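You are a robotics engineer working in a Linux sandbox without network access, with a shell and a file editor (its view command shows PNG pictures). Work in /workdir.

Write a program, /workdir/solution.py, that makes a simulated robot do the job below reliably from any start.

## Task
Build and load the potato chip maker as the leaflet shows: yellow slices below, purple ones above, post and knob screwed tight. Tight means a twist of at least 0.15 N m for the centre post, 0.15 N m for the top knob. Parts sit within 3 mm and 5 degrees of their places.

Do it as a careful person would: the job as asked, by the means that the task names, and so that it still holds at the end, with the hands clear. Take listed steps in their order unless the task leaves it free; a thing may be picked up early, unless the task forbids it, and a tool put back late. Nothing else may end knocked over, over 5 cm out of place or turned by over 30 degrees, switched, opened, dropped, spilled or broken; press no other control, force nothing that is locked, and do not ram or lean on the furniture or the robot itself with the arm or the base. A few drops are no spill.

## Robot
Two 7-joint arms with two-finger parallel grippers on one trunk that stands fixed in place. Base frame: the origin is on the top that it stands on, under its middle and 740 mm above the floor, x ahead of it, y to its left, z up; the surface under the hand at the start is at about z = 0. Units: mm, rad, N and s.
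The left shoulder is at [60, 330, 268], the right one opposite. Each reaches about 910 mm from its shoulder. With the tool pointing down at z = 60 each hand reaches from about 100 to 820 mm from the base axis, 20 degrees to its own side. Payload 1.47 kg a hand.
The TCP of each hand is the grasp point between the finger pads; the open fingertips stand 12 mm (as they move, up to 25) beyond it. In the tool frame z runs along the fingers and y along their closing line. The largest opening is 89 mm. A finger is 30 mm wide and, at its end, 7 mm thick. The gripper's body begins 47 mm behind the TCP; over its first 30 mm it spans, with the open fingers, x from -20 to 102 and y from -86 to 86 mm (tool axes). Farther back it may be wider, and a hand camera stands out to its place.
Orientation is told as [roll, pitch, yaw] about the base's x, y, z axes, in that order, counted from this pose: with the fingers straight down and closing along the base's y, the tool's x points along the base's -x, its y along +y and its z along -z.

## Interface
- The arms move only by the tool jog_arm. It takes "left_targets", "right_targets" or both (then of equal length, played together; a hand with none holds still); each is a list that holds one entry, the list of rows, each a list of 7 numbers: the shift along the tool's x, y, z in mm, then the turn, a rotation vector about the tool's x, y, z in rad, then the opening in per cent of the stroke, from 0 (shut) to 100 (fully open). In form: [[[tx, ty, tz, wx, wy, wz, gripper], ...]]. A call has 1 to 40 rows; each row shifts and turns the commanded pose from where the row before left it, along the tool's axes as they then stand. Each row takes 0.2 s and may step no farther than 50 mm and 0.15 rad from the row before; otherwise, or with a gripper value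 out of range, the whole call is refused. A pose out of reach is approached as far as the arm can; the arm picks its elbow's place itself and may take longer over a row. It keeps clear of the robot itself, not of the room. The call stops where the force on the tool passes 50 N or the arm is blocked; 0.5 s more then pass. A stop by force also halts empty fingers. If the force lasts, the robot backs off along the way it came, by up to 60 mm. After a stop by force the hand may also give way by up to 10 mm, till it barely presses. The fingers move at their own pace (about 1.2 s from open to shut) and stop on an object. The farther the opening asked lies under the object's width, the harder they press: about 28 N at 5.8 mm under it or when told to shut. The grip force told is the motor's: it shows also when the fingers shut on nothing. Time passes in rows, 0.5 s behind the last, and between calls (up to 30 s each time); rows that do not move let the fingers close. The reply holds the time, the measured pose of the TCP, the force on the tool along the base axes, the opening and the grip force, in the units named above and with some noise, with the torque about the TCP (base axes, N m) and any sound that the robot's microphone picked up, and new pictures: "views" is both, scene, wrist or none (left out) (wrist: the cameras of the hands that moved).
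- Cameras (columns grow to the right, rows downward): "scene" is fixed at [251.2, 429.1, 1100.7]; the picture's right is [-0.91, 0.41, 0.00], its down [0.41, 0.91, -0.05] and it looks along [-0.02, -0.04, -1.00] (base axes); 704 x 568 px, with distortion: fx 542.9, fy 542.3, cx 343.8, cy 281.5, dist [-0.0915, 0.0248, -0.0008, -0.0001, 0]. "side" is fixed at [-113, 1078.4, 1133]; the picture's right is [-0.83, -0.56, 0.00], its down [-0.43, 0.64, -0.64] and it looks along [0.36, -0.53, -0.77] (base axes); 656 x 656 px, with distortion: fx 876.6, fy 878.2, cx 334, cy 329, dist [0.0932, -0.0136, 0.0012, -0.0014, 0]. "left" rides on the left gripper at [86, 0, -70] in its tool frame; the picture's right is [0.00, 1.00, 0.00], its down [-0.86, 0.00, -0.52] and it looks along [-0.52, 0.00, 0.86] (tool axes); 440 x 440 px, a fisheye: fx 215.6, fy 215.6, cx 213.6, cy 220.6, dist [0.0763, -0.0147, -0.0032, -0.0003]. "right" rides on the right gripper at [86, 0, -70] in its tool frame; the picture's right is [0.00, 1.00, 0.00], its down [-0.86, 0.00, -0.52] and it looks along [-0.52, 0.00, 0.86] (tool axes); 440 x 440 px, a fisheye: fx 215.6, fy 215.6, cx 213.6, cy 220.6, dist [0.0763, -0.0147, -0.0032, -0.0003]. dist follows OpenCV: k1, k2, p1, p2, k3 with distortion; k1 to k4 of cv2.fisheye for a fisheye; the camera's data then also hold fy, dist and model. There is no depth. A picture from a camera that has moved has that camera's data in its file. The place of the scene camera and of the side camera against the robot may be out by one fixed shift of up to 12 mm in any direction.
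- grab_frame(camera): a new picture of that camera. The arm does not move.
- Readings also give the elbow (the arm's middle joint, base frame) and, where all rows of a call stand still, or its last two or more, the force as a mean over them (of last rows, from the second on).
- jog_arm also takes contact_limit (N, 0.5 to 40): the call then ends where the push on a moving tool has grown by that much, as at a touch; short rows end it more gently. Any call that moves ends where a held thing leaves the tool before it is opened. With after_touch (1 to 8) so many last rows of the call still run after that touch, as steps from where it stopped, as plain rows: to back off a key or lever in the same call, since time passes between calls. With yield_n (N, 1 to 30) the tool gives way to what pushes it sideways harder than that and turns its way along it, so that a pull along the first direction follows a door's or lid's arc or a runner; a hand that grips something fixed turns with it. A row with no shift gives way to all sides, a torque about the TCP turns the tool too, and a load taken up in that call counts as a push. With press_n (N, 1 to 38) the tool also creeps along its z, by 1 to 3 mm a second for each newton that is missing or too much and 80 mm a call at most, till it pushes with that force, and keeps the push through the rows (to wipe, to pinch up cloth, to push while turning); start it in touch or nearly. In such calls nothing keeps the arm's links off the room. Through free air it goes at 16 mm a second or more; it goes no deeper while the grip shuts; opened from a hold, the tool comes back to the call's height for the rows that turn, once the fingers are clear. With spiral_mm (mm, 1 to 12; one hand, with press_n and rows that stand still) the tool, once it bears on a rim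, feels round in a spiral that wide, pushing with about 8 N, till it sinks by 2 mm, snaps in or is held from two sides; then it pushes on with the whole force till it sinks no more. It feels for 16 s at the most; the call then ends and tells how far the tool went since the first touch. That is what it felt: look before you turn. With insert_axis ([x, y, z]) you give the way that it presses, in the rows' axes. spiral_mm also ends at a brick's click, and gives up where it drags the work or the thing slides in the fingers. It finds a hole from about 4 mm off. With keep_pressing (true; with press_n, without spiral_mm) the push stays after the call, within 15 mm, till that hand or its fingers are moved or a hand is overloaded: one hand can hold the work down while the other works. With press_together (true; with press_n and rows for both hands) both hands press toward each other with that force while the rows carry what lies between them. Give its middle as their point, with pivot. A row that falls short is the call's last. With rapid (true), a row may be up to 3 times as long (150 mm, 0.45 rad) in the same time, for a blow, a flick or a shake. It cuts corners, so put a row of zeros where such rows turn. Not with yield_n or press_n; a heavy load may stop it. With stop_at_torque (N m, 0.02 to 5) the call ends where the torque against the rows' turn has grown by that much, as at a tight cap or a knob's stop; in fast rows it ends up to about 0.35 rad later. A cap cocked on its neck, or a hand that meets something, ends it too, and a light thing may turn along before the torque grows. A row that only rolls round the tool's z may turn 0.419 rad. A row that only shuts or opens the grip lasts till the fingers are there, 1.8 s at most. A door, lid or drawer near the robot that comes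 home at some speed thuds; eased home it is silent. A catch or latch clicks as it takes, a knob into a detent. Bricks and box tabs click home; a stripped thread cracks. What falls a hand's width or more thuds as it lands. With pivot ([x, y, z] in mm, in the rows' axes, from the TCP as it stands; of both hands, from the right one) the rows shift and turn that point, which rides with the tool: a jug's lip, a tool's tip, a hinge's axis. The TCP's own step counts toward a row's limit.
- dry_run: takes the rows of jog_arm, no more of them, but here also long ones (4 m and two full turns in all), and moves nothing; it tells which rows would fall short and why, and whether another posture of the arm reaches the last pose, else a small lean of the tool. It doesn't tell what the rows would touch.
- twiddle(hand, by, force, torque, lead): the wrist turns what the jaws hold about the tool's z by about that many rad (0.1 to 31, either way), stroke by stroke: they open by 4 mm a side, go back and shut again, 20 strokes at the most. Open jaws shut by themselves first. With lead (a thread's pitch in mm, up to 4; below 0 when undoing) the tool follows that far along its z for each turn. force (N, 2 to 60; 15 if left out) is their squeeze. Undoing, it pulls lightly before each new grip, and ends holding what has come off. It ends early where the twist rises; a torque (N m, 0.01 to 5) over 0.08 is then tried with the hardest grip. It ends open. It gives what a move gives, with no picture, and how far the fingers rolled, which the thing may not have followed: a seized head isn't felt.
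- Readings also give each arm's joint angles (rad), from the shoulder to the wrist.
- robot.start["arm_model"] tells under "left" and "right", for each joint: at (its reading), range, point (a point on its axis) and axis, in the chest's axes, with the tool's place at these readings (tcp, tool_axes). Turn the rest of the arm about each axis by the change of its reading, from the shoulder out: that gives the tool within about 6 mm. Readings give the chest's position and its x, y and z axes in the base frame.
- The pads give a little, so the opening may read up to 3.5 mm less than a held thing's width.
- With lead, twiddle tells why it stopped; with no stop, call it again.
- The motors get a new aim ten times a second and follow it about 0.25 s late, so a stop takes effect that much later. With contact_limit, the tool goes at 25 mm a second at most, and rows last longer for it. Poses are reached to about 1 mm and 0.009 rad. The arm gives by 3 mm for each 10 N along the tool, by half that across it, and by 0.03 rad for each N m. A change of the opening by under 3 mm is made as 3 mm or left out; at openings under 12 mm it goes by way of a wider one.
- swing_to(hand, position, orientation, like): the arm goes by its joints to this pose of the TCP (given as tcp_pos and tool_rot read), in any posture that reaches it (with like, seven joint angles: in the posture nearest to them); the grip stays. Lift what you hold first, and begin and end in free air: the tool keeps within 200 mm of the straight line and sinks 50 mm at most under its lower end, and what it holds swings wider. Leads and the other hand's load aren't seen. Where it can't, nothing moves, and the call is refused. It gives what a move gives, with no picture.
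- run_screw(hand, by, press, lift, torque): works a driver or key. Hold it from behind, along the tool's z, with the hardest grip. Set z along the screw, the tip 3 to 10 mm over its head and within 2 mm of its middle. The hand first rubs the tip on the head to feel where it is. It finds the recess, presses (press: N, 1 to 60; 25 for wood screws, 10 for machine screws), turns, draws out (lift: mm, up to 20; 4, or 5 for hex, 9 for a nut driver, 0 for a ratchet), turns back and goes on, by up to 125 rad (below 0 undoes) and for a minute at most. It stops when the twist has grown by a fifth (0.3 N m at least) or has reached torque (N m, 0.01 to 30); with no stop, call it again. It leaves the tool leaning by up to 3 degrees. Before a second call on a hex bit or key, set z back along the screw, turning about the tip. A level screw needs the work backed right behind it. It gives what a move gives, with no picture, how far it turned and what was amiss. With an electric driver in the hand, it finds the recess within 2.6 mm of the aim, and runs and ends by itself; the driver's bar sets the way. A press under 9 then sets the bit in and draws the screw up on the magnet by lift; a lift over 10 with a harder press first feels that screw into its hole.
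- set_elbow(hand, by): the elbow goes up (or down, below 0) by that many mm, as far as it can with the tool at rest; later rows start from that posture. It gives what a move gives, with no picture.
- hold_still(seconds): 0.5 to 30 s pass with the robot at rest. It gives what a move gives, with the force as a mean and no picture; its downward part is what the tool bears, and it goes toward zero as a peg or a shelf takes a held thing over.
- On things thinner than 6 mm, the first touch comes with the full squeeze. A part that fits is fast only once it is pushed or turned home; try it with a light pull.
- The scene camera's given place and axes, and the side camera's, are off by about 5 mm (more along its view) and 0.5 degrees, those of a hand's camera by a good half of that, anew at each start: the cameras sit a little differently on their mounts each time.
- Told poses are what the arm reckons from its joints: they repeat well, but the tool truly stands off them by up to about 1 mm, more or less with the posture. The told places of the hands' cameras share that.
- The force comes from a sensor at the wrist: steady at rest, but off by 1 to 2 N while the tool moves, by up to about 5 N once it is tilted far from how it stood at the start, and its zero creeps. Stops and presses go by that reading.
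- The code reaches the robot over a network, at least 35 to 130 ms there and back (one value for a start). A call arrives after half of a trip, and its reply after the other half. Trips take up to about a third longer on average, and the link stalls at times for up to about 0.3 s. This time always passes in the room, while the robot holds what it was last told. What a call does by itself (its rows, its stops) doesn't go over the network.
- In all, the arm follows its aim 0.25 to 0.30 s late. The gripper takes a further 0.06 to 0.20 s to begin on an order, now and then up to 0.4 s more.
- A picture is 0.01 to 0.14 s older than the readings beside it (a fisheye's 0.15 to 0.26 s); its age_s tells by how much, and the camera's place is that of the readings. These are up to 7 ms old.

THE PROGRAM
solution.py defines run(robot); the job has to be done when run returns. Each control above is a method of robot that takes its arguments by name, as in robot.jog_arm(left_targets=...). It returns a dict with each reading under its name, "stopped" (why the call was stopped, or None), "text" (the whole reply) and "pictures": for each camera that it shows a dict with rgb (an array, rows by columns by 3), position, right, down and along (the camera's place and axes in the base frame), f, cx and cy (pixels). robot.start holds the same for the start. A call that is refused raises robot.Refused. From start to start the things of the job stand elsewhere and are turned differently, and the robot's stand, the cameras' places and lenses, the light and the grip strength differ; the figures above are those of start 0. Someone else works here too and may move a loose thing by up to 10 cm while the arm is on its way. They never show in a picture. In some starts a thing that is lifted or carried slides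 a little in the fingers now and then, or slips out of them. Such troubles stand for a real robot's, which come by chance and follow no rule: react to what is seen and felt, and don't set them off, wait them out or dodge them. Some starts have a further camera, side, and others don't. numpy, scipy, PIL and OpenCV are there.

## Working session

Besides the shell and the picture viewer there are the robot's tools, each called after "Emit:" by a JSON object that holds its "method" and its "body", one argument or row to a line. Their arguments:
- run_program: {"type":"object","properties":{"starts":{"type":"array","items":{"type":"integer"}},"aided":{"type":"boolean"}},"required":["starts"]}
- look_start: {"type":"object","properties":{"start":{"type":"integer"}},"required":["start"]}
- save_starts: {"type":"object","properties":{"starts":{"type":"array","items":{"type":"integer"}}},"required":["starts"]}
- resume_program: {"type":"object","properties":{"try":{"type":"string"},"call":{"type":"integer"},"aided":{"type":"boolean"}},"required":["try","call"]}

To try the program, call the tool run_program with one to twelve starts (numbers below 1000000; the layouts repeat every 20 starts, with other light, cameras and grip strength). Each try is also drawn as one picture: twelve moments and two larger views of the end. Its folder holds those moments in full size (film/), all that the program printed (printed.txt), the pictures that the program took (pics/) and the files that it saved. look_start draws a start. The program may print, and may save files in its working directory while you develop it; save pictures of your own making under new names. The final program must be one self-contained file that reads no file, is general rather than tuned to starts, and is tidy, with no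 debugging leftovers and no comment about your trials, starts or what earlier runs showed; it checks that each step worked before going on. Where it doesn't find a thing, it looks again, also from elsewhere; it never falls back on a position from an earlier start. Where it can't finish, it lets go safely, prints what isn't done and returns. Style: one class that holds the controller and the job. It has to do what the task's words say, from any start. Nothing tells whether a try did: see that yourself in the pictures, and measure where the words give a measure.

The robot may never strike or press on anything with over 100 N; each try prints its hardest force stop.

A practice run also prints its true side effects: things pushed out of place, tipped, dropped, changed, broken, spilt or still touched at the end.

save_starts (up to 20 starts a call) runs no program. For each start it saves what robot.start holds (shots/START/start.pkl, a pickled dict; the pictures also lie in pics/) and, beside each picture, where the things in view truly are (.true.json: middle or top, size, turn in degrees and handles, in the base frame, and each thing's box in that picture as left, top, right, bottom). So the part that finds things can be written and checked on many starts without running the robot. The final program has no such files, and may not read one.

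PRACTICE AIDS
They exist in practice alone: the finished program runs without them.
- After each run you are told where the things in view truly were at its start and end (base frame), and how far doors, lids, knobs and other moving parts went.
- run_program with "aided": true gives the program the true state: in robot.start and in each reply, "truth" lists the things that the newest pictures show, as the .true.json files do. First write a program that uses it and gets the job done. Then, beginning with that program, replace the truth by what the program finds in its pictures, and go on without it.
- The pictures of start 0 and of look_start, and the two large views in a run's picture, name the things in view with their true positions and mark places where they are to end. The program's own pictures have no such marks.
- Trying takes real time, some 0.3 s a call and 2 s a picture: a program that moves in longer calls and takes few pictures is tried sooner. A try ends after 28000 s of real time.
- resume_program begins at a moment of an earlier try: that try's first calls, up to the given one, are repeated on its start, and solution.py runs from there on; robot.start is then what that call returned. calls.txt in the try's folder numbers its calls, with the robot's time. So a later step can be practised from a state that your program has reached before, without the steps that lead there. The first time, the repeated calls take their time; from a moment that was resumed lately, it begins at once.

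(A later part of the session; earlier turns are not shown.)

```bash
cd /workdir/dev; cat p2_vis.py
```

```text
# ---------------------------------------------------------------- cameras

def told_pose(picture):
    axes = np.array([picture["right"], picture["down"], picture["along"]], float).T
    return np.array(picture["position"], float), Rotation.from_matrix(axes).as_matrix()


def make_view(picture, pose):
    """A picture with its camera's pose and, per pixel, how much of each tint it has."""
    rgb = cv2.GaussianBlur(np.asarray(picture["rgb"], np.float32), (0, 0), 0.7)
    r, g, b = np.moveaxis(rgb, 2, 0)
    total = r + g + b + 30
    tints = {"blue": np.minimum((b - r) / total, 0.08),
             "teal": (g - r - np.maximum(b - g, 0)) / total,
             "purple": (np.minimum(r, b) - g) / total,
             "yellow": (np.minimum(r, g) - b) / total,
             "dark": -0.2 * np.log(total)}
    view = SimpleNamespace(
        rgb=rgb, tints=tints, pose=pose, fisheye=picture.get("model") == "fisheye",
        focal=np.array([picture["f"], picture.get("fy", picture["f"])], float),
        centre=np.array([picture["cx"], picture["cy"]], float),
        dist=np.append(picture.get("dist", []), np.zeros(5))[:5],
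        free=np.zeros(total.shape, np.uint8))
    view.free[3:-3, 3:-3] = 1
    if view.fisheye:
        rows, columns = np.indices(total.shape)
        view.free[np.hypot(columns - view.centre[0], rows - view.centre[1]) > 1.14 * view.focal[0]] = 0
    return view


def project(view, points):
    local = (np.asarray(points, float) - view.pose[0]) @ view.pose[1]
    k = view.dist
    if view.fisheye:
        radius = np.hypot(local[..., 0], local[..., 1]) + 1e-9
        angle = np.arctan2(radius, local[..., 2])
        square = np.minimum(angle, 1.5) ** 2
        scale = angle * (1 + square * (k[0] + square * (k[1] + square * (k[2] + square * k[3])))) / radius
    else:
        depth = np.maximum(local[..., 2], 1.0)
        square = np.minimum((local[..., 0] ** 2 + local[..., 1] ** 2) / depth ** 2, 1.5)
        scale = (1 + square * (k[0] + square * (k[1] + square * k[4]))) / depth
    return local[..., :2] * scale[..., None] * view.focal + view.centre


def sample(image, pixels):
    """The image's values at a table of pixel positions; zero outside it."""
    pixels = np.ascontiguousarray(pixels, np.float32)
    return cv2.remap(image, pixels, None, cv2.INTER_LINEAR)


def in_sight(view, points):
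    return sample(view.free, project(view, points)[None])[0] > 0


def paint(view, mask, points, value):
    """Fills the picture of a convex body into a mask."""
    pixels = np.clip(project(view, points), -2000, 2000)
    hull = cv2.convexHull(np.round(pixels * 8).astype(np.int32))
    cv2.fillConvexPoly(mask, hull, value, shift=3)


def hide_hand(view, tool, width):
    """Marks the pixels that the camera's own gripper covers."""
    inner, tip = width / 2, tip_length(width) - 1
    finger = [(x, inner + y, z) for x in (-16, 16) for y in (-0.7, 8.5) for z in (tip, -50)]
    knuckle = [(x, inner + y, z) for x in (-13, 13) for y in (0, 16) for z in (tip - 14, -50)]
    links = [(x, y, z) for x in (-19, 19)
             for y, z in ((inner, tip - 36), (inner + 20, tip - 34), (inner + 62, -45), (max(inner - 12, 0), -55))]
    for side in (1, -1):
        for body in (finger, knuckle, links):
            paint(view, view.free, apply(tool, np.array(body) * [1, side, 1]), 0)
    for y in range(-90, 90, 15):
        paint(view, view.free, apply(tool, [(38, y + dy, z) for dy in (0, 15) for z in (-50, -80)]), 0)


def level_map(view, centre, half, step):
    """A level grid of points round a centre, and where the picture shows them."""
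    ticks = np.arange(-half, half + step / 2, step)
    points = centre + np.stack([*np.meshgrid(ticks, ticks), np.zeros((len(ticks),) * 2)], -1)
    return points, project(view, points)


# ---------------------------------------------------------------- outlines
# An outline is a list of curves (points, tangents, tint) in the thing's own frame, as
# seen from an eye. The inside lies left of the tangent and has more of the tint.

def circle(centre, radius, count):
    angles = np.arange(count) * 2 * np.pi / count
    return np.asarray(centre, float) + radius * heading(angles), heading(angles + np.pi / 2)


def line(start, end, count):
    along = np.subtract(end, start) / np.linalg.norm(np.subtract(end, start))
    return np.linspace(start, end, count), np.tile(along, (count, 1))


def cylinder(radius, low, high):
    return np.vstack([circle([0, 0, z], radius, 48)[0] for z in (low, high)])


def silhouette(body, eye, spacing=1.5):
    """The rim of a convex body, given by its corners."""
    ahead = body.mean(0) - eye
    across = np.cross(ahead, np.eye(3)[np.argmin(np.abs(ahead))])
    basis = np.array([across, np.cross(across, ahead), ahead])
    local = (body - eye) @ (basis / np.linalg.norm(basis, axis=1, keepdims=True)).T
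    order = cv2.convexHull((1000 * local[:, :2] / local[:, 2:]).astype(np.float32), returnPoints=False)[:, 0]
    corners = body[np.append(order, order[0])]
    sides = np.diff(corners, axis=0)
    lengths = np.linalg.norm(sides, axis=1)
    ends = np.cumsum(lengths)
    marks = np.arange(spacing / 2, ends[-1], spacing)
    index = np.searchsorted(ends, marks)
    tangents = sides[index] / lengths[index, None]
    return corners[index + 1] - tangents * (ends[index] - marks)[:, None], tangents


def facing(curve, eye):
    """For a level curve: how far its outer side faces the eye, from -1 to 1."""
    sight = eye - curve[0]
    return (np.cross(curve[1], UP) * sight).sum(1) / np.linalg.norm(sight, axis=1)


def part_of(curve, keep, tint=None):
    return curve[0][keep], curve[1][keep], tint


RING_SLOTS = [upright(SLOT_AT * heading(k * SIXTH) + (PLATE_H + SLICE_R) * UP, k * SIXTH) for k in range(6)]


def placed(outline, pose):
    """The outline of a thing that has a pose within another's frame."""
    return lambda eye: [(apply(pose, points), tangents @ pose[1].T, tint)
                        for points, tangents, tint in outline(apply(invert(pose), eye))]


def finger_outline(_eye):
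    inner = STROKE / 2
    edges = [line([15, inner + 3, 10], [15, inner + 6, 10], 6),
             line([15, inner + 7.45, 8], [15, inner + 7.45, -2], 10),
             line([-10, inner, 10.25], [10, inner, 10.25], 14),
             line([-14.4, inner, -18], [-14.4, inner, 5], 14)]
    mirror = np.array([1, -1, 1])
    return [(p, -t, "dark") for p, t in edges] + [(p * mirror, t * mirror, "dark") for p, t in edges]


def dish_outline(eye, covers=()):
    """The dish's rim, without what ring-wide things hide at the heights in covers."""
    rim = circle([0, 0, DISH_RIM], DISH_R + 0.15, 160)
    keep = np.ones(160, bool)
    for z in covers:
        crossing = rim[0] + (eye - rim[0]) * (z - DISH_RIM) / (eye[2] - DISH_RIM)
        keep &= np.hypot(crossing[:, 0], crossing[:, 1]) > RING_R + 3
    return [part_of(rim, keep, "blue")]


def spokes_outline(eye, filled=(), colour=None):
    """What shows how a ring is turned: its drain holes, its empty slots and its slices."""
    curves = []
    for k, slot in enumerate(RING_SLOTS):
        drain = circle(DRAIN_AT * heading((k + 0.5) * SIXTH) + PLATE_H * UP, DRAIN_R, 14)
        curves.append(part_of(drain, facing(drain, eye) > -0.15))
        sight = apply(invert(slot), eye)
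        if k in filled:
            curves += placed(slotted_outline(colour), slot)(eye)
        elif abs(sight[1]) < 0.45 * (sight[2] + 12.5):
            for side in (1, -1):
                ends = apply(slot, [[17 * side, 1.9 * side, -12.5], [-17 * side, 1.9 * side, -12.5]])
                curves.append((*line(*ends, 12), "dark"))
    return curves


def ring_outline(eye, filled=(), colour=None, hub=True):
    rim = circle([0, 0, PLATE_H], RING_R, 150)
    curves = [part_of(rim, facing(rim, eye) < 0.15),
              part_of((rim[0] - PLATE_H * UP, rim[1]), facing(rim, eye) >= 0.15)]
    return curves + [(*circle([0, 0, HUB_H], HUB_R, 40), None)] * hub + spokes_outline(eye, filled, colour)


def rack_outline(_eye):
    corners = np.array([[x * RACK_HALF[0], y * RACK_HALF[1], RACK_H] for x, y in ((1, 1), (-1, 1), (-1, -1), (1, -1))])
    return [(*line(a + 0.03 * (b - a), b - 0.03 * (b - a), 40), "blue") for a, b in zip(corners, np.roll(corners, -1, 0))]


SLICE_BODY = cylinder(SLICE_R, -SLICE_T / 2, SLICE_T / 2)[:, [0, 2, 1]]
SOLIDS = {"post": ("teal", [cylinder(POST_R, 0.4, POST_H - 0.4), cylinder(STUD_R, POST_H, POST_H + STUD_H - 1.5)]),
          "knob": ("teal", [cylinder(KNOB_R, 0.4, KNOB_H - 0.4)]),
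          "yellow": ("yellow", [SLICE_BODY]),
          "purple": ("purple", [SLICE_BODY])}


def solid_outline(kind):
    tint, bodies = SOLIDS[kind]

    def outline(eye):
        rims = [silhouette(body, eye) for body in bodies]
        sights = [(points - eye) / np.linalg.norm(points - eye, axis=1, keepdims=True) for points, _ in rims]
        keeps = [np.abs((sight * tangents).sum(1)) < 0.96 for sight, (_, tangents) in zip(sights, rims)]
        for sight, keep in zip(sights[1:], keeps[1:]):
            keep &= (sight @ np.cross(sights[0], rims[0][1]).T).max(1) > 0.004
        return [part_of(rim, keep, tint) for rim, keep in zip(rims, keeps)]

    return outline


def slotted_outline(colour):
    """The part of a slice that stands out of its slot."""
    def outline(eye):
        rim = silhouette(SLICE_BODY, eye, 2.5)
        return [part_of(rim, rim[0][:, 2] > -6, colour)]

    return outline


# ---------------------------------------------------------------- fitting

def nearest_edges(view, pixels, normals, tint, reach):
    """How far along each normal the likeliest edge lies, and whether there is one."""
    steps = np.arange(-reach - 2, reach + 2.1, 0.5)
    probes = pixels[:, None] + steps[None, :, None] * normals[:, None]
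    colours = sample(view.rgb, probes)
    slope = np.linalg.norm(colours[:, 4:-2] - colours[:, 2:-4], axis=2)
    worth = np.sqrt(slope / (colours[:, 3:-3].sum(2) + 60))
    if tint:
        amount = sample(view.tints[tint], probes)
        drop = amount[:, :-6] - amount[:, 6:]
        worth *= np.clip(drop / np.maximum(0.8 * drop.max(1, keepdims=True), 0.06), 0, 1)
    worth *= sample(view.free, probes)[:, 3:-3]
    before, here, after = slope[:, :-2], slope[:, 1:-1], slope[:, 2:]
    worth = worth[:, 1:-1] * (here >= before) * (here > after)
    steps = steps[4:-4]
    best = np.arange(len(pixels)), np.argmax(worth * np.exp(-0.5 * (steps / reach) ** 2), 1)
    bend = np.minimum(before[best] - 2 * here[best] + after[best], -1e-6)
    return steps[best[1]] + 0.25 * (before[best] - after[best]) / bend, worth[best] > 0.1


def match_edges(view, outline, pose, reach):
    """The outline's points in sight, each with its normal and the edge found for it."""
    matches, total = [], 0
    for points, tangents, tint in outline(apply(invert(pose), view.pose[0])):
        total += len(points)
        if len(points) == 0 or not (seen := in_sight(view, apply(pose, points))).any():
            continue
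        pixels = project(view, apply(pose, points[seen]))
        along = project(view, apply(pose, points[seen] + 0.01 * tangents[seen])) - pixels
        normals = along[:, ::-1] * [-1, 1] / (np.linalg.norm(along, axis=1, keepdims=True) + 1e-12)
        offsets, found = nearest_edges(view, pixels, normals, tint, reach)
        matches.append((points[seen], normals, pixels + (offsets * found)[:, None] * normals, found))
    return [np.concatenate(column) for column in zip(*matches)], total


def fit(views, outline, pose, spread, reaches=(6, 4, 2.5, 2)):
    """Moves a pose until its outline lies on the pictures' edges.

    spread is how unsure the pose is, along and about its own axes. The result holds
    the pose, the share of the outline in sight, and the share of that which matches.
    """
    spread = np.asarray(spread, float)
    change = np.zeros(6)

    def moved(by):
        return compose(pose, (by[:3] * spread[:3], turned(by[3:] * spread[3:])))

    def misses(by):
        return np.concatenate([((project(view, apply(moved(by), points)) - edges) * normals).sum(1)
                               for view, points, normals, edges, _ in matches])

    for reach in reaches:
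        results = [match_edges(view, outline, moved(change), reach) for view in views]
        matches = [(view, *match) for view, (match, _) in zip(views, results) if match]
        if not matches:
            return SimpleNamespace(pose=pose, seen=0.0, match=0.0)
        found = np.concatenate([match[-1] for match in matches])
        miss = misses(change)
        slopes = np.stack([(misses(change + nudge) - miss) / 1e-3 for nudge in 1e-3 * np.eye(6)], 1)
        for softness in (1.0, 0.5, 0.3, 0.25):
            weighted = slopes.T * found / (1 + (miss / (softness * reach)) ** 2)
            change = change - np.linalg.solve(weighted @ slopes + 2 * np.eye(6), weighted @ miss + 2 * change)
            miss = misses(change)
    return SimpleNamespace(pose=moved(change), seen=len(found) / sum(total for _, total in results),
                           match=float(np.mean(found & (np.abs(miss) < 1.0))))


def fit_fingers(view, tool):
    """Where the open fingers truly stand in a hand camera's picture."""
    points, tangents = (np.vstack(column) for column in list(zip(*finger_outline(None)))[:2])
    along = project(view, apply(tool, points + 0.01 * tangents)) - project(view, apply(tool, points))
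    normals = along[:, ::-1] * [-1, 1] / np.linalg.norm(along, axis=1, keepdims=True)
    shifts = np.mgrid[-9:10, -9:10, -20:21:2].reshape(3, -1).T @ view.pose[1].T
    pixels = project(view, apply(tool, points) + shifts[:, None])
    contrast = sample(view.tints["dark"], pixels - 2 * normals) - sample(view.tints["dark"], pixels + 2 * normals)
    shift = shifts[np.argmax(np.minimum(contrast, 0.15).sum(1))]
    return fit([view], finger_outline, (tool[0] + shift, tool[1]), [5, 5, 5, 0.008, 0.008, 0.008], (3, 2, 2))


def best_first(fits, seen, match):
    """The good enough fits in the order of their merit, one for each place."""
    fits = sorted((one for one in fits if one.seen > seen and one.match > match),
                  key=lambda one: -one.match - 0.1 * one.seen)
    return [one for k, one in enumerate(fits) if all(flat(one.pose[0] - other.pose[0]) > 25 for other in fits[:k])]


def peaks(score, points, count, apart):
    """The points with the highest scores that lie some cells apart."""
    score, found = score.copy(), []
    for _ in range(count):
        row, column = np.unravel_index(np.argmax(score), score.shape)
        found.append(points[row, column])
        cv2.circle(score, (int(column), int(row)), apart, -1e9, -1)
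    return found


def circle_votes(view, image, centre, half, step, radius, soft):
    """How well a level circle fits the image's edges at each place round a centre."""
    points, pixels = level_map(view, centre, half + RING_R + 20, step)
    top = cv2.GaussianBlur(sample(image, pixels), (0, 0), 0.9)
    slope = cv2.Sobel(top, -1, 1, 0) + 1j * cv2.Sobel(top, -1, 0, 1)
    slope *= cv2.erode(sample(view.free, pixels), np.ones((5, 5)))
    field = slope ** 2 / (np.abs(slope) ** 2 + soft ** 2)
    size = int(radius / step) + 3
    y, x = np.mgrid[-size:size + 1, -size:size + 1]
    kernel = np.exp(-0.5 * ((np.hypot(x, y) - radius / step) / 0.8) ** 2 + 2j * np.arctan2(y, x))
    kernel /= np.abs(kernel).sum()
    votes = sum(cv2.filter2D(part(field).astype(np.float32), -1, part(kernel).astype(np.float32),
                             borderType=cv2.BORDER_CONSTANT) for part in (np.real, np.imag))
    return np.where(np.abs(points - centre).max(2) <= half, votes, -1).astype(np.float32), points


def find_dish(view, outline, near, half):
    votes, points = circle_votes(view, view.tints["blue"], at_height(near, DISH_RIM), half, 3.0, DISH_R, 0.15)
    fits = [fit([view], outline, upright(at_height(point, 0)), [9, 9, 1, 0, 0, 0], (8, 4, 2.5, 2))
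            for point in peaks(votes, points, 3, 4)]
    return best_first(fits, 0.25, 0.5)


def slot_bearing(view, foot):
    """The direction of a level ring's slots, from the edges that run outward."""
    angles = np.radians(np.arange(360.0))
    pixels = project(view, foot + (SLOT_H - 3) * UP + np.arange(32, 69, 2.0)[:, None, None] * heading(angles))
    dark = sample(view.tints["dark"], pixels)
    free = cv2.erode(sample(view.free, pixels), np.ones((1, 5)))
    edges = np.minimum(np.abs(np.roll(dark, 1, 1) - np.roll(dark, -1, 1)), 0.04) * free
    profile = edges.reshape(-1, 60).sum(0) / (free.reshape(-1, 60).sum(0) + 1e-6)
    return float(np.angle((profile * np.exp(6j * angles[:60])).sum()) / 6)


def find_rings(view, near, half):
    """The level rings with their foot about as high as near, the best match first."""
    votes = 0
    for radius, height, weight in ((RING_R, PLATE_H - 1, 1.0), (HUB_R, HUB_H, 0.6), (BORE_R, HUB_H, 0.3)):
        more, points = circle_votes(view, view.tints["dark"], near + height * UP, half, 2.0, radius, 0.04)
        votes = votes + weight * more
    rings = []
    for point in peaks(votes, points, 3 if half < 200 else 6, 3):
        foot = at_height(point, near[2])
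        yaw = slot_bearing(view, foot)
        fits = [fit([view], ring_outline, upright(foot, yaw + off), [4, 4, 1, 0, 0, 0.06], (4, 3, 2, 2))
                for off in (-0.06, 0, 0.06)]
        rings.append(max(fits, key=lambda one: one.match))
    return best_first(rings, 0.4, 0.66)


def cover(view, kind, pose):
    """The pixels in sight that a solid would cover."""
    mask = np.zeros_like(view.free)
    for body in SOLIDS[kind][1]:
        paint(view, mask, apply(pose, body), 1)
    return mask * view.free > 0


def find_standing(view, kind, near, half):
    """The post or the knob, standing with its foot about as high as near."""
    radius, height = (POST_R, POST_H) if kind == "post" else (KNOB_R, KNOB_H)
    teal = np.clip(view.tints["teal"] / 0.05 - 0.5, 0, 1) * view.free
    score = 0
    for z in np.linspace(0, height, 4):
        points, pixels = level_map(view, near + z * UP, half, 2.0)
        score = score + cv2.GaussianBlur(sample(teal, pixels), (0, 0), radius / 4) / 4
    if score.max() < 0.4:
        return []
    fits = [fit([view], solid_outline(kind), upright(at_height(point, near[2])), [6, 6, 0.3, 0, 0, 0], (8, 4, 2.5, 2))
            for point in peaks(score, points, 3, 30)]
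    return best_first(fits, 0.5, 0.8)


def find_rack(view, near, half):
    step = 5.0
    points, pixels = level_map(view, at_height(near, RACK_H), half + 160, step)
    free = sample(view.free, pixels).astype(np.float32)
    top = cv2.GaussianBlur(sample(np.minimum(view.tints["blue"], 0.03), pixels), (0, 0), 1.0)
    slopes = [np.clip(cv2.Sobel(top, -1, *order), -0.3, 0.3) * cv2.erode(free, np.ones((5, 5))) for order in ((1, 0), (0, 1))]
    corners = np.array([[x * RACK_HALF[0], y * RACK_HALF[1], 0] for x, y in ((1, 1), (-1, 1), (-1, -1), (1, -1))])
    guesses = []
    for yaw in np.radians(np.arange(0, 180, 4.0)):
        shape = np.zeros((71, 71), np.float32)
        cv2.fillConvexPoly(shape, np.round((apply(upright([0, 0, 0], yaw), corners)[:, :2] / step + 35) * 8).astype(np.int32), 1, shift=3)
        score = sum(cv2.filter2D(slope, -1, cv2.Sobel(shape, -1, *order), borderType=cv2.BORDER_CONSTANT)
                    for slope, order in zip(slopes, ((1, 0), (0, 1))))
        score[np.abs(points - near)[..., :2].max(2) > half] = 0
        guesses.append((float(score.max()), upright(at_height(peaks(score, points, 1, 1)[0], 0), yaw)))
    guesses.sort(key=lambda guess: -guess[0])
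    fits = [fit([view], rack_outline, pose, [8, 8, 1, 0, 0, 0.06], (9, 5, 3, 2)) for _, pose in guesses[:3]]
    return best_first(fits, 0.5, 0.7)


def slice_tints(view, pose):
    """How yellow and how purple the upper part of a standing slice looks, if in sight."""
    spots = np.array([[x, 0, z] for x in (-10, -5, 0, 5, 10) for z in (6, 11, 16)], float)
    if not in_sight(view, apply(pose, spots)).all():
        return None
    pixels = project(view, apply(pose, spots + np.array([-2, -1, 0, 1, 2])[:, None, None] * [0, 1, 0]))
    return {tint: float(np.median(sample(view.tints[tint], pixels), 1).max()) for tint in ("yellow", "purple")}



def slid_by(view, tool, middle, colour):
    """How far a slice, seen edge-on between the fingers, hangs under where it should."""
    drops = np.arange(-4, 15, 0.25)
    sights = middle - drops[:, None] * UP - view.pose[0]
    half = np.arcsin(SLICE_R / np.linalg.norm(sights, axis=1))
    score = 0
    for side, tint in ((1, colour), (-1, "dark")):
        rays = [Rotation.from_rotvec(np.outer(side * (half + out), tool[1][:, 1])).apply(sights) for out in (-0.006, 0.006)]
        inside, outside = sample(view.tints[tint], project(view, view.pose[0] + np.array(rays)))
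        score = score + inside - outside
    return float(drops[np.argmax(score)])


def slices_in(view, slots):
    """The colours of the slices that stand in a list of slots, by the slots' numbers."""
    tints = {k: slice_tints(view, slot) for k, slot in enumerate(slots)}
    return {k: max(tint, key=tint.get) for k, tint in tints.items() if tint and max(tint.values()) > 0.045}


def slice_lean(view, slot, colour):
    """How far the slice in a ring's slot leans, seen edge-on; None if there is none."""
    leans = np.radians(np.arange(-11, 11.1, 0.5))
    arc = np.radians(np.arange(-35, 16, 5))
    crest = SLICE_R * np.stack([np.sin(arc), 0 * arc, np.cos(arc)], 1)
    points = crest + np.multiply.outer(np.outer(leans, crest[:, 2] + 19), [0, 1, 0])
    middle, *sides = (sample(view.tints[colour], project(view, apply(slot, points + [0, y, 0]))) for y in (0, -4, 4))
    score = np.median(middle - np.minimum(*sides), 1)
    strong = leans[score > 0.6 * score.max()]
    return float(strong.min() + strong.max()) if score.max() > 0.035 else None
```

```bash
cd /workdir/dev; sed -n 1,330p p3_job.py
```

```text
# ---------------------------------------------------------------- the job

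TRAVEL_Z = 200.0
HOME = {hand: (SHOULDER[hand] + [210, 0, -18], tool_axes(-np.sign(SHOULDER[hand][1]) * np.pi / 2)) for hand in HANDS}
RING_Z = (DISH_FLOOR, DISH_FLOOR + HUB_H + POST_H)
SEAT_Z = {"post": RING_Z[0] + HUB_H, "knob": RING_Z[1] + HUB_H}
COLOURS = ("yellow", "purple")
PITCH = {"post": 3.0, "knob": 1.25}
TIGHT = 0.22
SLICE_GRIP = SimpleNamespace(width=SLICE_T, opening=18.0, at=0.0, beyond=-4.0, room=7.0, hover=45.0, leans=(0, -10, 10, -20, 20, 30, 40))
GRIPS = {"ring": SimpleNamespace(width=2 * HUB_R, opening=34.5, at=13.0, beyond=5.0, room=7.5, hover=50.0, leans=(0, -7, 7, -14, 14, -20, 20)),
         "post": SimpleNamespace(width=2 * POST_R, opening=46.0, at=45.0, beyond=12.0, room=12.0, hover=80.0, leans=(0, -7, 7, -14, 14, -20, 20)),
         "knob": SimpleNamespace(width=2 * KNOB_R, opening=44.0, at=15.0, beyond=11.0, room=11.0, hover=50.0, leans=(0, -7, 7, -14, 14, -20, 20)),
         "yellow": SLICE_GRIP, "purple": SLICE_GRIP}


class Setback(Exception):
    """Something did not go as it should."""


class ChipMaker:
    def __init__(self, robot):
        self.robot = robot
        self.state = robot.start
        self.opening = {hand: STROKE for hand in HANDS}
        self.mount = {}
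        self.parked = set()
        self.held = None
        self.known = {}
        self.rings = []
        self.filled = [set(), set()]
        self.stock = {}
        self.screwed = []

    def log(self, *words):
        pass

    # ------------------------------------------------------------ moving

    def tool(self, hand):
        turn = Rotation.from_euler("xyz", self.state[hand + "_tool_rot"]).as_matrix()
        return np.array(self.state[hand + "_tcp_pos"], float), turn @ DOWN

    def width(self, hand):
        return float(self.state[hand + "_width"])

    def jog(self, hand, steps, **options):
        """Plays rows of six numbers; tells why they were stopped, if they were."""
        rows = [[*map(float, step), min(100.0, 100 * self.opening[hand] / STROKE)] for step in steps]
        views = options.pop("views", "none")
        for first in range(0, len(rows), 40):
            self.state = self.robot.jog_arm(**{hand + "_targets": [rows[first:first + 40]]}, **options,
                                            views=views if first + 40 >= len(rows) else "none")
            if self.state["stopped"]:
                break
        return self.state["stopped"]

    def steps(self, hand, poses, stride=45.0):
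        steps, here = [], self.tool(hand)
        for there in poses:
            shift, turn = there[0] - here[0], turn_between(here[1], there[1])
            count = int(max(np.linalg.norm(shift) / stride, np.linalg.norm(turn) / 0.145)) + 1
            steps += [[*shift @ here[1] @ turned(turn * k / count) / count, *turn / count] for k in range(count)]
            here = there
        return steps

    def move(self, hand, *poses, stride=45.0, **options):
        """Moves through free air."""
        stopped = self.jog(hand, self.steps(hand, poses, stride), **options)
        self.check_hold()
        if stopped:
            raise Setback(stopped)
        if np.linalg.norm(self.tool(hand)[0] - poses[-1][0]) > 12:
            self.log("short", self.tool(hand)[0], poses[-1][0], self.state[hand + "_joint angles"])
            raise Setback(f"the {hand} arm fell short")

    def settle(self, hand, pose):
        """Goes to a pose, and again while the pads stand off it, above all sideways."""
        pads = apply(pose, [0, 0, 15])
        for _ in range(4):
            here = self.tool(hand)
            miss = (apply(here, [0, 0, 15]) - pads) @ pose[1] / [0.7, 0.4, 1.0]
            if np.linalg.norm(miss) < 1 and np.linalg.norm(turn_between(here[1], pose[1])) < 0.012:
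                return
            self.move(hand, pose, stride=20.0)

    def feel(self, hand, pose, force, stride=4.0):
        """Goes gently to a pose; tells how far above it the tool came to rest."""
        self.jog(hand, self.steps(hand, [pose], stride), contact_limit=force)
        self.check_hold()
        return float(self.tool(hand)[0][2] - pose[0][2])

    def rise(self, hand, by):
        self.move(hand, raised(self.tool(hand), by), stride=15.0)

    def postures(self, hand, poses):
        return joint_angles(self.robot.start["arm_model"][hand], np.array(self.state["chest position"], float), poses)

    def swing(self, hand, pose):
        """Goes by the joints, so that the arm arrives with its elbow up."""
        posture = self.postures(hand, [pose])[0]
        if np.isnan(posture).any():
            raise Setback(f"the {hand} arm cannot reach")
        self.state = self.robot.swing_to(hand=hand, position=pose[0].tolist(), like=posture.tolist(),
                                         orientation=Rotation.from_matrix(pose[1] @ DOWN).as_euler("xyz").tolist())
        if np.abs(posture - self.state[hand + "_joint angles"]).max() > 0.15:
            self.log("posture", posture, self.state[hand + "_joint angles"])
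        self.check_hold()
        if self.state["stopped"]:
            raise Setback(self.state["stopped"])

    def travel(self, hand, goal):
        """Lifts, swings across above everything on the worktop, and lowers."""
        start = self.tool(hand)
        if flat(goal[0] - start[0]) > 15 or np.linalg.norm(turn_between(start[1], goal[1])) > 0.2:
            if start[0][2] < TRAVEL_Z - 5:
                self.move(hand, (at_height(start[0], TRAVEL_Z), start[1]))
            self.swing(hand, (at_height(goal[0], max(goal[0][2], TRAVEL_Z)), goal[1]))
        if np.linalg.norm(goal[0] - self.tool(hand)[0]) > 3:
            self.move(hand, goal)

    def park(self, hand):
        if hand not in self.parked:
            self.travel(hand, HOME[hand])
            self.parked.add(hand)
            self.swing(hand, raised(HOME[hand], 280))

    def unpark(self, hand):
        if hand in self.parked:
            self.swing(hand, HOME[hand])
            self.parked.discard(hand)

    def go(self, hand, goal):
        self.park(OTHER[hand])
        self.unpark(hand)
        self.travel(hand, goal)

    def set_fingers(self, hand, opening):
        self.opening[hand] = opening
        self.jog(hand, np.zeros((2, 6)))

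    def strain(self, hand, poses):
        """How awkward each tool pose is for an arm; infinite where it is out of reach."""
        poses = list(poses)
        above = [(at_height(position, TRAVEL_Z), axes) for position, axes in poses]
        low, high = np.split(self.postures(hand, poses + above), 2)
        lean = np.array([slant(-axes[:, 2]) for _, axes in poses])
        cost = 6 * lean + 0.2 * low[:, 6] ** 2 + 5 * np.maximum(low[:, 3] - 3.0, 0) + 2 * np.maximum(1.3 - high[:, 3], 0)
        other = SHOULDER[OTHER[hand]]
        apart = np.array([min(flat(point - other) for point in apply(pose, [[0, 0, 0], [100, 0, -70]])) for pose in poses])
        elbow_out = -298 * np.sin(high[:, 1] + 0.18) * np.sin(high[:, 0])
        cost += 0.02 * np.maximum(280 - apart, 0) + 0.05 * np.maximum(elbow_out - 20, 0) * (hand == "right")
        possible = (apart > 150) & (low[:, 3] < 3.11) & (high[:, 3] > 0.8) & (np.abs(low[:, 6]) < 2.85) & (low[:, 5] > 0.2)
        return np.where(possible, cost, np.inf)

    # ------------------------------------------------------------ seeing

    def picture(self, hand):
        self.jog(hand, np.zeros((1, 6)), views="wrist")
        return self.state["pictures"][hand]

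    def calibrate(self, hand):
        """Finds from the open fingers where the camera sits on the hand."""
        picture = self.picture(hand)
        told = told_pose(picture)
        fingers = fit_fingers(make_view(picture, told), self.tool(hand))
        self.log("calibrate", hand, fingers.match)
        self.mount[hand] = compose(invert(fingers.pose), told)

    def look(self, hand):
        picture, tool = self.picture(hand), self.tool(hand)
        view = make_view(picture, compose(tool, self.mount[hand]))
        hide_hand(view, tool, self.width(hand))
        return view

    def detect(self, view, kind, near, half):
        if kind == "dish":
            return find_dish(view, self.outline(kind), near, half)
        if kind == "rack":
            return [one for one in find_rack(view, near, half) if self.stocked(view, one.pose)]
        near = at_height(near, 3.0)
        fits = find_rings(view, near, half) if kind == "ring" else find_standing(view, kind, near, half)
        return [one for one in fits if flat(one.pose[0] - self.place("dish")[0]) > DISH_R]

    def stocked(self, view, rack):
        tints = [slice_tints(view, compose(rack, upright(slot))) for slot in RACK_SLOTS]
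        self.log("tints", [t and (round(t["yellow"], 2), round(t["purple"], 2)) for t in tints])
        return any(tint and tint["purple"] > 0.04 for tint in tints)

    def search(self, kind):
        """Looks over the worktop, from one place after another, until the thing is seen."""
        lookouts = [("left", 340, 560), ("left", 340, 300), ("left", 340, 60), ("right", 340, -120), ("right", 340, -340)]
        order = {"dish": (2, 1, 3, 0, 4), "rack": (1, 0, 2)}.get(kind, (4, 3, 2, 1, 0))
        for hand, x, y in (lookouts[k] for k in order):
            if not self.held:
                self.opening[hand] = STROKE
            self.go(hand, (np.array([x, y, 240.0]), tool_axes(np.pi)))
            view = self.look(hand)
            for other in dict.fromkeys(["dish", kind, "rack", "ring", "post", "knob"]):
                if other not in self.known and (other == "dish" or "dish" in self.known):
                    fits = self.detect(view, other, np.array([330.0, y, 0]), 340)
                    self.log("search", other, [(one.pose[0].round(1), round(one.seen, 2), round(one.match, 2)) for one in fits])
                    if fits:
                        self.known[other] = max(fits[:2], key=lambda one: one.pose[0][0] if other == "ring" else one.match).pose
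            if kind in self.known:
                return
        raise Setback(f"the {kind} is nowhere to be seen")

    def place(self, kind):
            self.search(kind)
        return self.known[kind]

    def outline(self, kind):
        if kind == "rack":
            return lambda eye: rack_outline(eye) + [
                curve for k, colour in self.stock.items()
                for curve in placed(slotted_outline(colour), upright(RACK_SLOTS[k]))(eye)]
        if kind == "dish":
            return partial(dish_outline, covers=RING_Z[1:len(self.rings)])
        return ring_outline if kind == "ring" else solid_outline(kind)

    def confirm(self, views, kind):
        """Refines a thing's pose; tells whether it still stands where it was thought to."""
        before = self.known[kind]
        if kind in ("dish", "rack"):
            before = at_height(before[0], 0), before[1]
        spread = {"dish": [4, 4, 0.3, 0, 0, 0], "rack": [4, 4, 0.7, 0, 0, 0.03], "ring": [4, 4, 2, 0.004, 0.004, 0.04]}.get(kind, [4, 4, 2, 0, 0, 0])
        seen = fit(views, self.outline(kind), before, spread, (8, 5, 3, 2))
        self.log("confirm", kind, seen.pose[0].round(1), np.degrees(bearing(seen.pose[1][:, 0])).round(1), round(seen.seen, 2), round(seen.match, 2))
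        if seen.seen < 0.2 or seen.match < 0.6:
            fits = self.detect(views[-1], kind, before[0], 130)
            self.log("again", kind, [(one.pose[0].round(1), round(one.seen, 2), round(one.match, 2)) for one in fits])
            if not fits:
                del self.known[kind]
                raise Setback(f"the {kind} is not where it was")
            seen = min(fits, key=lambda one: flat(one.pose[0] - before[0]))
            if kind == "rack" and seen.pose[1][:, 0] @ before[1][:, 0] < 0:
                seen.pose = compose(seen.pose, upright([0, 0, 0], np.pi))
        self.known[kind] = seen.pose
        return flat(seen.pose[0] - before[0]) < 8 and np.linalg.norm(turn_between(before[1], seen.pose[1])) < 0.1

    # ------------------------------------------------------------ holding

    def grasps(self, kind, pose, leans=None):
        """The tool poses in which the fingers can hold a thing."""
        grip = GRIPS[kind]
        turns = {"ring": (np.arange(6) + 0.5) * SIXTH, "yellow": (0, np.pi), "purple": (0, np.pi)}.get(kind, np.arange(12) * SIXTH / 2)
        found = []
        for lean in np.radians(leans or grip.leans):
            beyond = min(grip.beyond, (grip.room - 15 * abs(np.sin(lean))) / np.cos(lean))
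            for turn in turns:
                axes = tool_axes(turn, lean)
                found.append(compose(pose, (grip.at * UP + (beyond - tip_length(grip.width)) * axes[:, 2], axes)))
        return found

    def easiest(self, hand, poses):
        costs = self.strain(hand, poses)
        if not np.isfinite(costs.min()):
            raise Setback(f"the {hand} arm cannot reach")
        return poses[np.argmin(costs)]

    def holds(self, hand, width):
        return max(width - 4.5, 0.8) < self.width(hand) < width + 2

    def check_hold(self):
        if self.held and not self.holds(self.held.hand, self.held.width):
            kind, self.held = self.held.kind, None
            raise Setback(f"the {kind} slipped out of the fingers")

    def grab(self, hand, kind, pose, grasp):
        """From above a thing: goes down round it, grips it and lifts it."""
        grip = GRIPS[kind]
        self.settle(hand, raised(grasp, min(grip.hover, 30)))
        left = self.feel(hand, grasp, 5)
        self.log("grab", kind, hand, "miss", (self.tool(hand)[0] - grasp[0]).round(1), self.state[hand + "_joint angles"])
        if left > 2.5:
            raise Setback(f"the fingers met something on their way round the {kind}")
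        self.set_fingers(hand, 0.0)
        self.log("width", self.width(hand), self.state[hand + "_gripper_force"], self.state[hand + "_contact_force"])
        if not self.holds(hand, grip.width):
            self.set_fingers(hand, grip.opening)
            raise Setback(f"the fingers missed the {kind}")
        position, axes = compose(invert(self.tool(hand)), pose)
        self.held = SimpleNamespace(hand=hand, kind=kind, width=grip.width, pose=(position * [1, 0, 1], axes))
        self.rise(hand, 30)

    def let_go(self, rise):
        hand, kind = self.held.hand, self.held.kind
        self.held = None
        self.set_fingers(hand, GRIPS[kind].opening)
        self.rise(hand, rise)

    def carrying(self, pose):
        """The tool pose that brings the held thing to a pose."""
        return compose(pose, invert(self.held.pose))

    def inspect_hold(self, view):
        """Measures how the held part sits in the fingers, then masks it in the view."""
        held, tool = self.held, self.tool(self.held.hand)
        pads = compose(tool, upright([0, 0, 15]))
        inner = compose(invert(pads), compose(tool, held.pose))
        seen = fit([view], placed(self.outline(held.kind), inner), pads, [2, 0.2, 2, 0.01, 0.05, 0.03 * (held.kind == "ring")], (8, 5, 3, 2))
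        still = fit([view], placed(self.outline(held.kind), inner), pads, [0.15, 0.2, 0.15, 0.003, 0.001, 0.005 * (held.kind == "ring")], (2, 2))
        self.log("still", still.match)
        change = compose(invert(pads), seen.pose)
        self.log("in hand", held.kind, change[0].round(1), np.degrees(turn_between(np.eye(3), change[1])).round(1), round(seen.seen, 2), round(seen.match, 2))
        if seen.match > max(0.55, still.match + 0.12):
            held.pose = compose(invert(tool), compose(seen.pose, inner))
        for body in [cylinder(RING_R + 2, 0, SLOT_H)] if held.kind == "ring" else SOLIDS[held.kind][1]:
            paint(view, view.free, apply(compose(tool, held.pose), body), 0)

    def take(self, kind, goal):
        """Picks up a loose part in a way that can bring it to a goal."""
        grip = GRIPS[kind]
        for _ in range(4):
            pose = self.place(kind)
            grasps, arrivals = self.grasps(kind, pose), self.grasps(kind, goal)
            costs = {}
            for hand in HANDS:
                there = self.strain(hand, arrivals).reshape(len(grip.leans), -1)
                costs[hand] = self.strain(hand, grasps) + np.repeat(there.min(1), there.shape[1])
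            hand = min(HANDS, key=lambda one: costs[one].min())
            if not np.isfinite(costs[hand].min()):
                raise Setback(f"no arm can bring the {kind} to its place")
            grasp = compose(invert(pose), grasps[np.argmin(costs[hand])])
            self.opening[hand] = grip.opening
            hover = raised(compose(pose, grasp), grip.hover)
```

```bash
cd /workdir/dev; sed -n 331,620p p3_job.py
```

```text
            views = []
            if kind != "ring":
                self.go(hand, self.easiest(hand, [raised(compose(compose(pose, upright([0, 0, 0], turn)), grasp), 110) for turn in (-1.5, 1.5)]))
                views.append(self.look(hand))
            self.go(hand, hover)
            if self.confirm(views + [self.look(hand)], kind):
                pose = self.known.pop(kind)
                return self.grab(hand, kind, pose, compose(pose, grasp))
        raise Setback(f"the {kind} does not stay in one place")

    # ------------------------------------------------------------ assembling

    def bring(self, height, yaws, prefer=None):
        """Carries the held part to the dish's axis with its foot at a height; gives its pose there."""
        hand = self.held.hand
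        for _ in range(4):
            poses = [upright(at_height(self.place("dish")[0], height), yaw) for yaw in yaws]
            tool = self.easiest(hand, [self.carrying(pose) for pose in poses])
            axes = compose(tool, self.held.pose)[1]
            self.go(hand, raised(tool, 20))
            view = self.look(hand)
            self.inspect_hold(view)
            if self.confirm([view], "dish"):
                pose = at_height(self.known["dish"][0], height), axes
                self.settle(hand, self.carrying(pose))
                return pose
        raise Setback("the dish does not stay in one place")

    def put_ring(self, tier):
        dish = self.place("dish")[0]
        yaw = bearing(self.rings[0][1][:, 0]) if tier else bearing(dish - SHOULDER["left"]) + SIXTH / 2
        if not self.held:
            self.take("ring", upright(at_height(dish, RING_Z[tier]), yaw))
        hand = self.held.hand
        above = self.bring(RING_Z[tier] + STUD_H + 2, yaw + np.arange(6) * SIXTH)
        seat = raised(above, -STUD_H - 2)
        left = self.feel(hand, self.carrying(raised(seat, -1)), 6, 3.0) - 1
        self.log("ring down", left, self.state[hand + "_contact_force"])
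        if left > STUD_H / 2:
            raise Setback("the ring did not go onto the thread")
        self.let_go(60)
        self.rings.append(seat)
        self.see_ring(self.look(hand), tier)

    def slot(self, tier, k):
        return compose(self.rings[tier], RING_SLOTS[k])

    def see_ring(self, view, tier):
        looks = dict(filled=self.filled[tier], colour=COLOURS[tier])
        whole, spokes = partial(ring_outline, **looks, hub=tier >= len(self.screwed)), partial(spokes_outline, **looks)
        spread = [2, 2, 0.5, 0.003, 0.003, 0.05]
        yaw = bearing(self.rings[tier][1][:, 0])
        seen = fit([view], whole, upright(at_height(self.rings[tier][0], RING_Z[tier]), yaw), spread)
        check = fit([view], spokes, seen.pose, np.zeros(6), (2,))
        self.log("see ring", tier, seen.pose[0].round(1), np.degrees(bearing(seen.pose[1][:, 0])).round(1), round(seen.seen, 2), round(seen.match, 2), check.match)
        if min(seen.match, check.match) < 0.5:
            self.confirm([view], "dish")
            foot = at_height(self.known["dish"][0], RING_Z[tier])
            check = max((fit([view], spokes, upright(foot, yaw + turn), [0, 0, 0, 0, 0, 0.05], (3, 2)) for turn in np.linspace(-0.5, 0.5, 15)), key=lambda one: one.match)
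            seen = fit([view], whole, check.pose, spread)
            self.log("see ring again", tier, seen.pose[0].round(1), np.degrees(bearing(seen.pose[1][:, 0])).round(1), round(seen.seen, 2), round(seen.match, 2), check.match)
        self.rings[tier] = seen.pose

    def see_slice(self, view, colour, pose):
        seen = fit([view], slotted_outline(colour), pose, [2, 1, 0.3, 0.01, 0, 0.02], (4, 3, 2))
        change = compose(invert(pose), seen.pose)
        self.log("slice", colour, change[0].round(1), round(seen.seen, 2), round(seen.match, 2))
        return seen

    def overlook(self, point, height):
        """A view from straight above a point."""
        poses = [(at_height(point - 75 * heading(yaw + np.pi), height), tool_axes(yaw)) for yaw in np.arange(12) * SIXTH / 2]
        hand = min(HANDS, key=lambda one: self.strain(one, poses).min() + 3 * (one in self.parked))
        self.opening[hand] = STROKE
        self.go(hand, self.easiest(hand, poses))
        return self.look(hand)

    def survey_rack(self):
        """Sees which slice stands in which slot of the rack."""
        self.stock = {}
        for _ in range(3):
            view = self.overlook(self.place("rack")[0], 260)
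            if self.confirm([view], "rack"):
                break
        self.stock = slices_in(view, [compose(self.known["rack"], upright(slot)) for slot in RACK_SLOTS])
        self.log("stock", "".join(self.stock.get(k, "-")[0] for k in range(12)))

    def survey_ring(self, tier):
        """Sees which slots of a ring are filled; gives those whose slices lean."""
        for _ in range(3):
            view = self.overlook(self.place("dish")[0], RING_Z[tier] + 135)
            if self.confirm([view], "dish"):
                break
        self.see_ring(view, tier)
        leans = {k: slice_lean(view, self.slot(tier, k), COLOURS[tier]) for k in range(6)}
        self.log("leans", leans)
        self.filled[tier] = {k for k, lean in leans.items() if lean is not None}
        return [k for k in self.filled[tier] if abs(leans[k]) > 0.075]

    def take_slice(self, colour):
        hand = "left"
        for _ in range(4):
            rack = self.place("rack")
            k = min((k for k in self.stock if self.stock[k] == colour), key=lambda k: -apply(rack, RACK_SLOTS[k])[0])
            pose = compose(rack, upright(RACK_SLOTS[k]))
            grasp = compose(invert(pose), self.easiest(hand, self.grasps(colour, pose)))
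            aside = pose[0] + 50 * np.sign(pose[1][0, 1]) * pose[1][:, 1], pose[1]
            self.opening[hand] = SLICE_GRIP.opening
            self.go(hand, raised(compose(aside, grasp), 35))
            view = self.look(hand)
            if self.confirm([view], "rack"):
                pose = compose(self.known["rack"], upright(RACK_SLOTS[k]))
                seen = self.see_slice(view, colour, pose)
                if seen.match > 0.6:
                    pose = at_height(seen.pose[0], RACK_SLICE_Z), pose[1]
                self.grab(hand, colour, pose, compose(pose, grasp))
                del self.stock[k]
                return
        raise Setback("the rack does not stay in one place")

    def put_slice(self, tier):
        hand, colour = self.held.hand, self.held.kind
        k = min(set(range(6)) - self.filled[tier])
        grasp = self.reach_slot(hand, tier, k)
        view, tool = self.look(hand), self.tool(hand)
        self.see_ring(view, tier)
        slid = slid_by(view, tool, apply(tool, self.held.pose[0]), colour)
        seat = raised(compose(self.slot(tier, k), grasp), max(slid, 0))
        self.settle(hand, raised(seat, 17))
        left = self.feel(hand, seat, 3, 2.0)
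        self.log("slice down", k, left, "slid", slid, ((self.tool(hand)[0] - seat[0]) @ seat[1]).round(1), self.state[hand + "_contact_force"])
        if left > 8:
            raise Setback("the slice did not go into its slot")
        self.let_go(50)
        self.filled[tier].add(k)

    def reach_slot(self, hand, tier, k):
        """Goes above a ring's slot; gives the grasp of a slice there, from the slot."""
        pose = self.slot(tier, k)
        grasp = self.easiest(hand, self.grasps(COLOURS[tier], pose, (0, -10, 10, -20, 20)))
        self.go(hand, raised(grasp, 50))
        return compose(invert(pose), grasp)

    def straighten(self, tier):
        """Pinches the slices that lean in their slots upright."""
        for _ in range(3):
            leaning = self.survey_ring(tier)
            if len(self.filled[tier]) < 6:
                raise Setback(f"a {COLOURS[tier]} slice is not in its slot")
            if not leaning:
                return
            for k in leaning:
                self.log("righting", tier, k)
                hand = "left"
                self.opening[hand] = SLICE_GRIP.opening
                grasp = self.reach_slot(hand, tier, k)
                self.see_ring(self.look(hand), tier)
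                grasp = raised(compose(self.slot(tier, k), grasp), 4)
                self.settle(hand, raised(grasp, 22))
                self.feel(hand, grasp, 3)
                self.settle(hand, grasp)
                self.set_fingers(hand, 0.0)
                self.set_fingers(hand, SLICE_GRIP.opening)
                self.rise(hand, 50)

    def load(self, tier):
        colour = COLOURS[tier]
        if not self.held:
            self.survey_ring(tier)
            self.survey_rack()
        while len(self.filled[tier]) < 6:
            if not self.held:
                if colour not in self.stock.values():
                    raise Setback("no slice left")
                self.take_slice(colour)
            self.put_slice(tier)
        self.straighten(tier)

    def set_on_thread(self, kind):
        if not self.held:
            self.take(kind, upright(at_height(self.place("dish")[0], SEAT_Z[kind])))
        hand = self.held.hand
        thread = STUD_H - HUB_H
        above = self.bring(SEAT_Z[kind] + thread + 3, np.arange(12) * SIXTH / 2)
        left = self.feel(hand, self.carrying(raised(above, -thread - 3)), 4, 1.0)
        self.log("on thread", left, self.state[hand + "_contact_force"], self.state[hand + "_moment"])
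        if left > thread - 2:
            raise Setback(f"the {kind} did not go onto the thread")
        self.let_go(GRIPS[kind].hover)
        self.screwed.append(kind)

    def see_on_thread(self, hand, kind):
        """From above: where the foot of the post or knob is on the dish's axis."""
        view = self.look(hand)
        if not self.confirm([view], "dish"):
            raise Setback("the dish was moved")
        fits = [fit([view], solid_outline(kind), upright(at_height(self.known["dish"][0], SEAT_Z[kind] + gap)),
                    [0.3, 0.3, 3, 0.005, 0.005, 0]) for gap in (0, 8)]
        seen = max(fits, key=lambda one: one.match)
        self.log("stands", seen.pose[0], seen.seen, seen.match)
        if seen.match < 0.5:
            raise Setback(f"the {kind} is not on its thread")
        return seen.pose[0]

    def screw_down(self, kind):
        """Turns the post or knob, half a turn at a grip, until two grips running find it tight."""
        grip, seat = GRIPS[kind], at_height(self.place("dish")[0], SEAT_Z[kind])
        hand = min(HANDS, key=lambda one: self.strain(one, self.grasps(kind, upright(seat), (0,))).min())
        yaw = bearing(seat - SHOULDER[hand]) - np.pi / 2

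        def grasp(foot, turn=yaw):
            return self.grasps(kind, upright(foot, turn), (0,))[0]

        self.opening[hand] = grip.opening
        self.go(hand, raised(grasp(seat, yaw - np.pi / 2), grip.hover + 9))
        foot = self.see_on_thread(hand, kind)
        if self.feel(hand, raised(grasp(foot, yaw - np.pi / 2), 3), 5) > 2.5:
            raise Setback(f"the fingers met something on their way round the {kind}")
        for turn in (yaw - np.pi / 2, yaw):
            self.move(hand, raised(grasp(foot, turn), 3))
            seen = fit([self.look(hand)], solid_outline(kind), upright(foot, turn), [2, 2, 2, 0, 0, 0])
            across = heading(turn + np.pi / 2)
            self.log("centre", across @ (seen.pose[0] - foot), seen.match)
            foot = foot + across * (across @ (seen.pose[0] - foot))
        stops = 0
        for _ in range(18):
            self.settle(hand, grasp(foot))
            free = self.tool(hand)
            self.set_fingers(hand, 0.0)
            if not self.holds(hand, grip.width):
                raise Setback(f"the fingers missed the {kind}")
            before = self.tool(hand)
            self.log("grip", (free[0] - grasp(foot)[0]) @ free[1], (before[0] - free[0]) @ free[1], self.state[hand + "_contact_force"])
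            near = foot[2] - seat[2] < PITCH[kind] / 2 + 1.3
            rolls = [0.025] * 20 if stops else [np.pi / 40] * 40 if near else [np.pi / 14] * 14
            stopped = self.jog(hand, np.outer(rolls, np.eye(6)[5]), press_n=12 if near else 6, stop_at_torque=TIGHT)
            rolled = (turn_between(before[1], self.tool(hand)[1])[2] + 1) % (2 * np.pi) - 1
            foot = at_height(apply(self.tool(hand), [0, 0, 15]), max(foot[2] - PITCH[kind] * rolled / (2 * np.pi), seat[2]))
            self.log("stroke", rolled, foot, self.state[hand + "_contact_force"], self.state[hand + "_moment"], self.state[hand + "_joint angles"])
            self.set_fingers(hand, grip.width + 10)
            stops = stops + 1 if stopped and "torque" in stopped else 0
            if stops == 2:
                break
            self.jog(hand, [[0, 0, -8, 0, 0, 0]] + [[0, 0, 0, 0, 0, -rolled / 8]] * 8)
        self.rise(hand, grip.hover)
        if self.see_on_thread(hand, kind)[2] - seat[2] > 2.2 or stops < 2:
            raise Setback(f"the {kind} is not tight on its seat")
        self.see_ring(self.look(hand), len(self.rings) - 1)

    def recover(self):
        for hand in HANDS:
            if self.tool(hand)[0][2] < TRAVEL_Z:
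                self.jog(hand, self.steps(hand, [raised(self.tool(hand), 50)], 15.0))

    def plan(self):
        return [(self.calibrate, "left"), (self.calibrate, "right"),
                (self.put_ring, 0), (self.load, 0), (self.set_on_thread, "post"), (self.screw_down, "post"), (self.straighten, 0),
                (self.put_ring, 1), (self.set_on_thread, "knob"), (self.screw_down, "knob"), (self.load, 1)]

    def run(self):
        for step, what in self.plan():
            for _ in range(5):
                self.log("STEP", step.__name__, what)
                try:
                    step(what)
                    break
                except (Setback, self.robot.Refused) as setback:
                    self.log("SETBACK", setback)
                    self.recover()
            else:
                print("Not done:", step.__name__, what)
                break
        for hand in HANDS:
            self.park(hand)


def run(robot):
    ChipMaker(robot).run()
```

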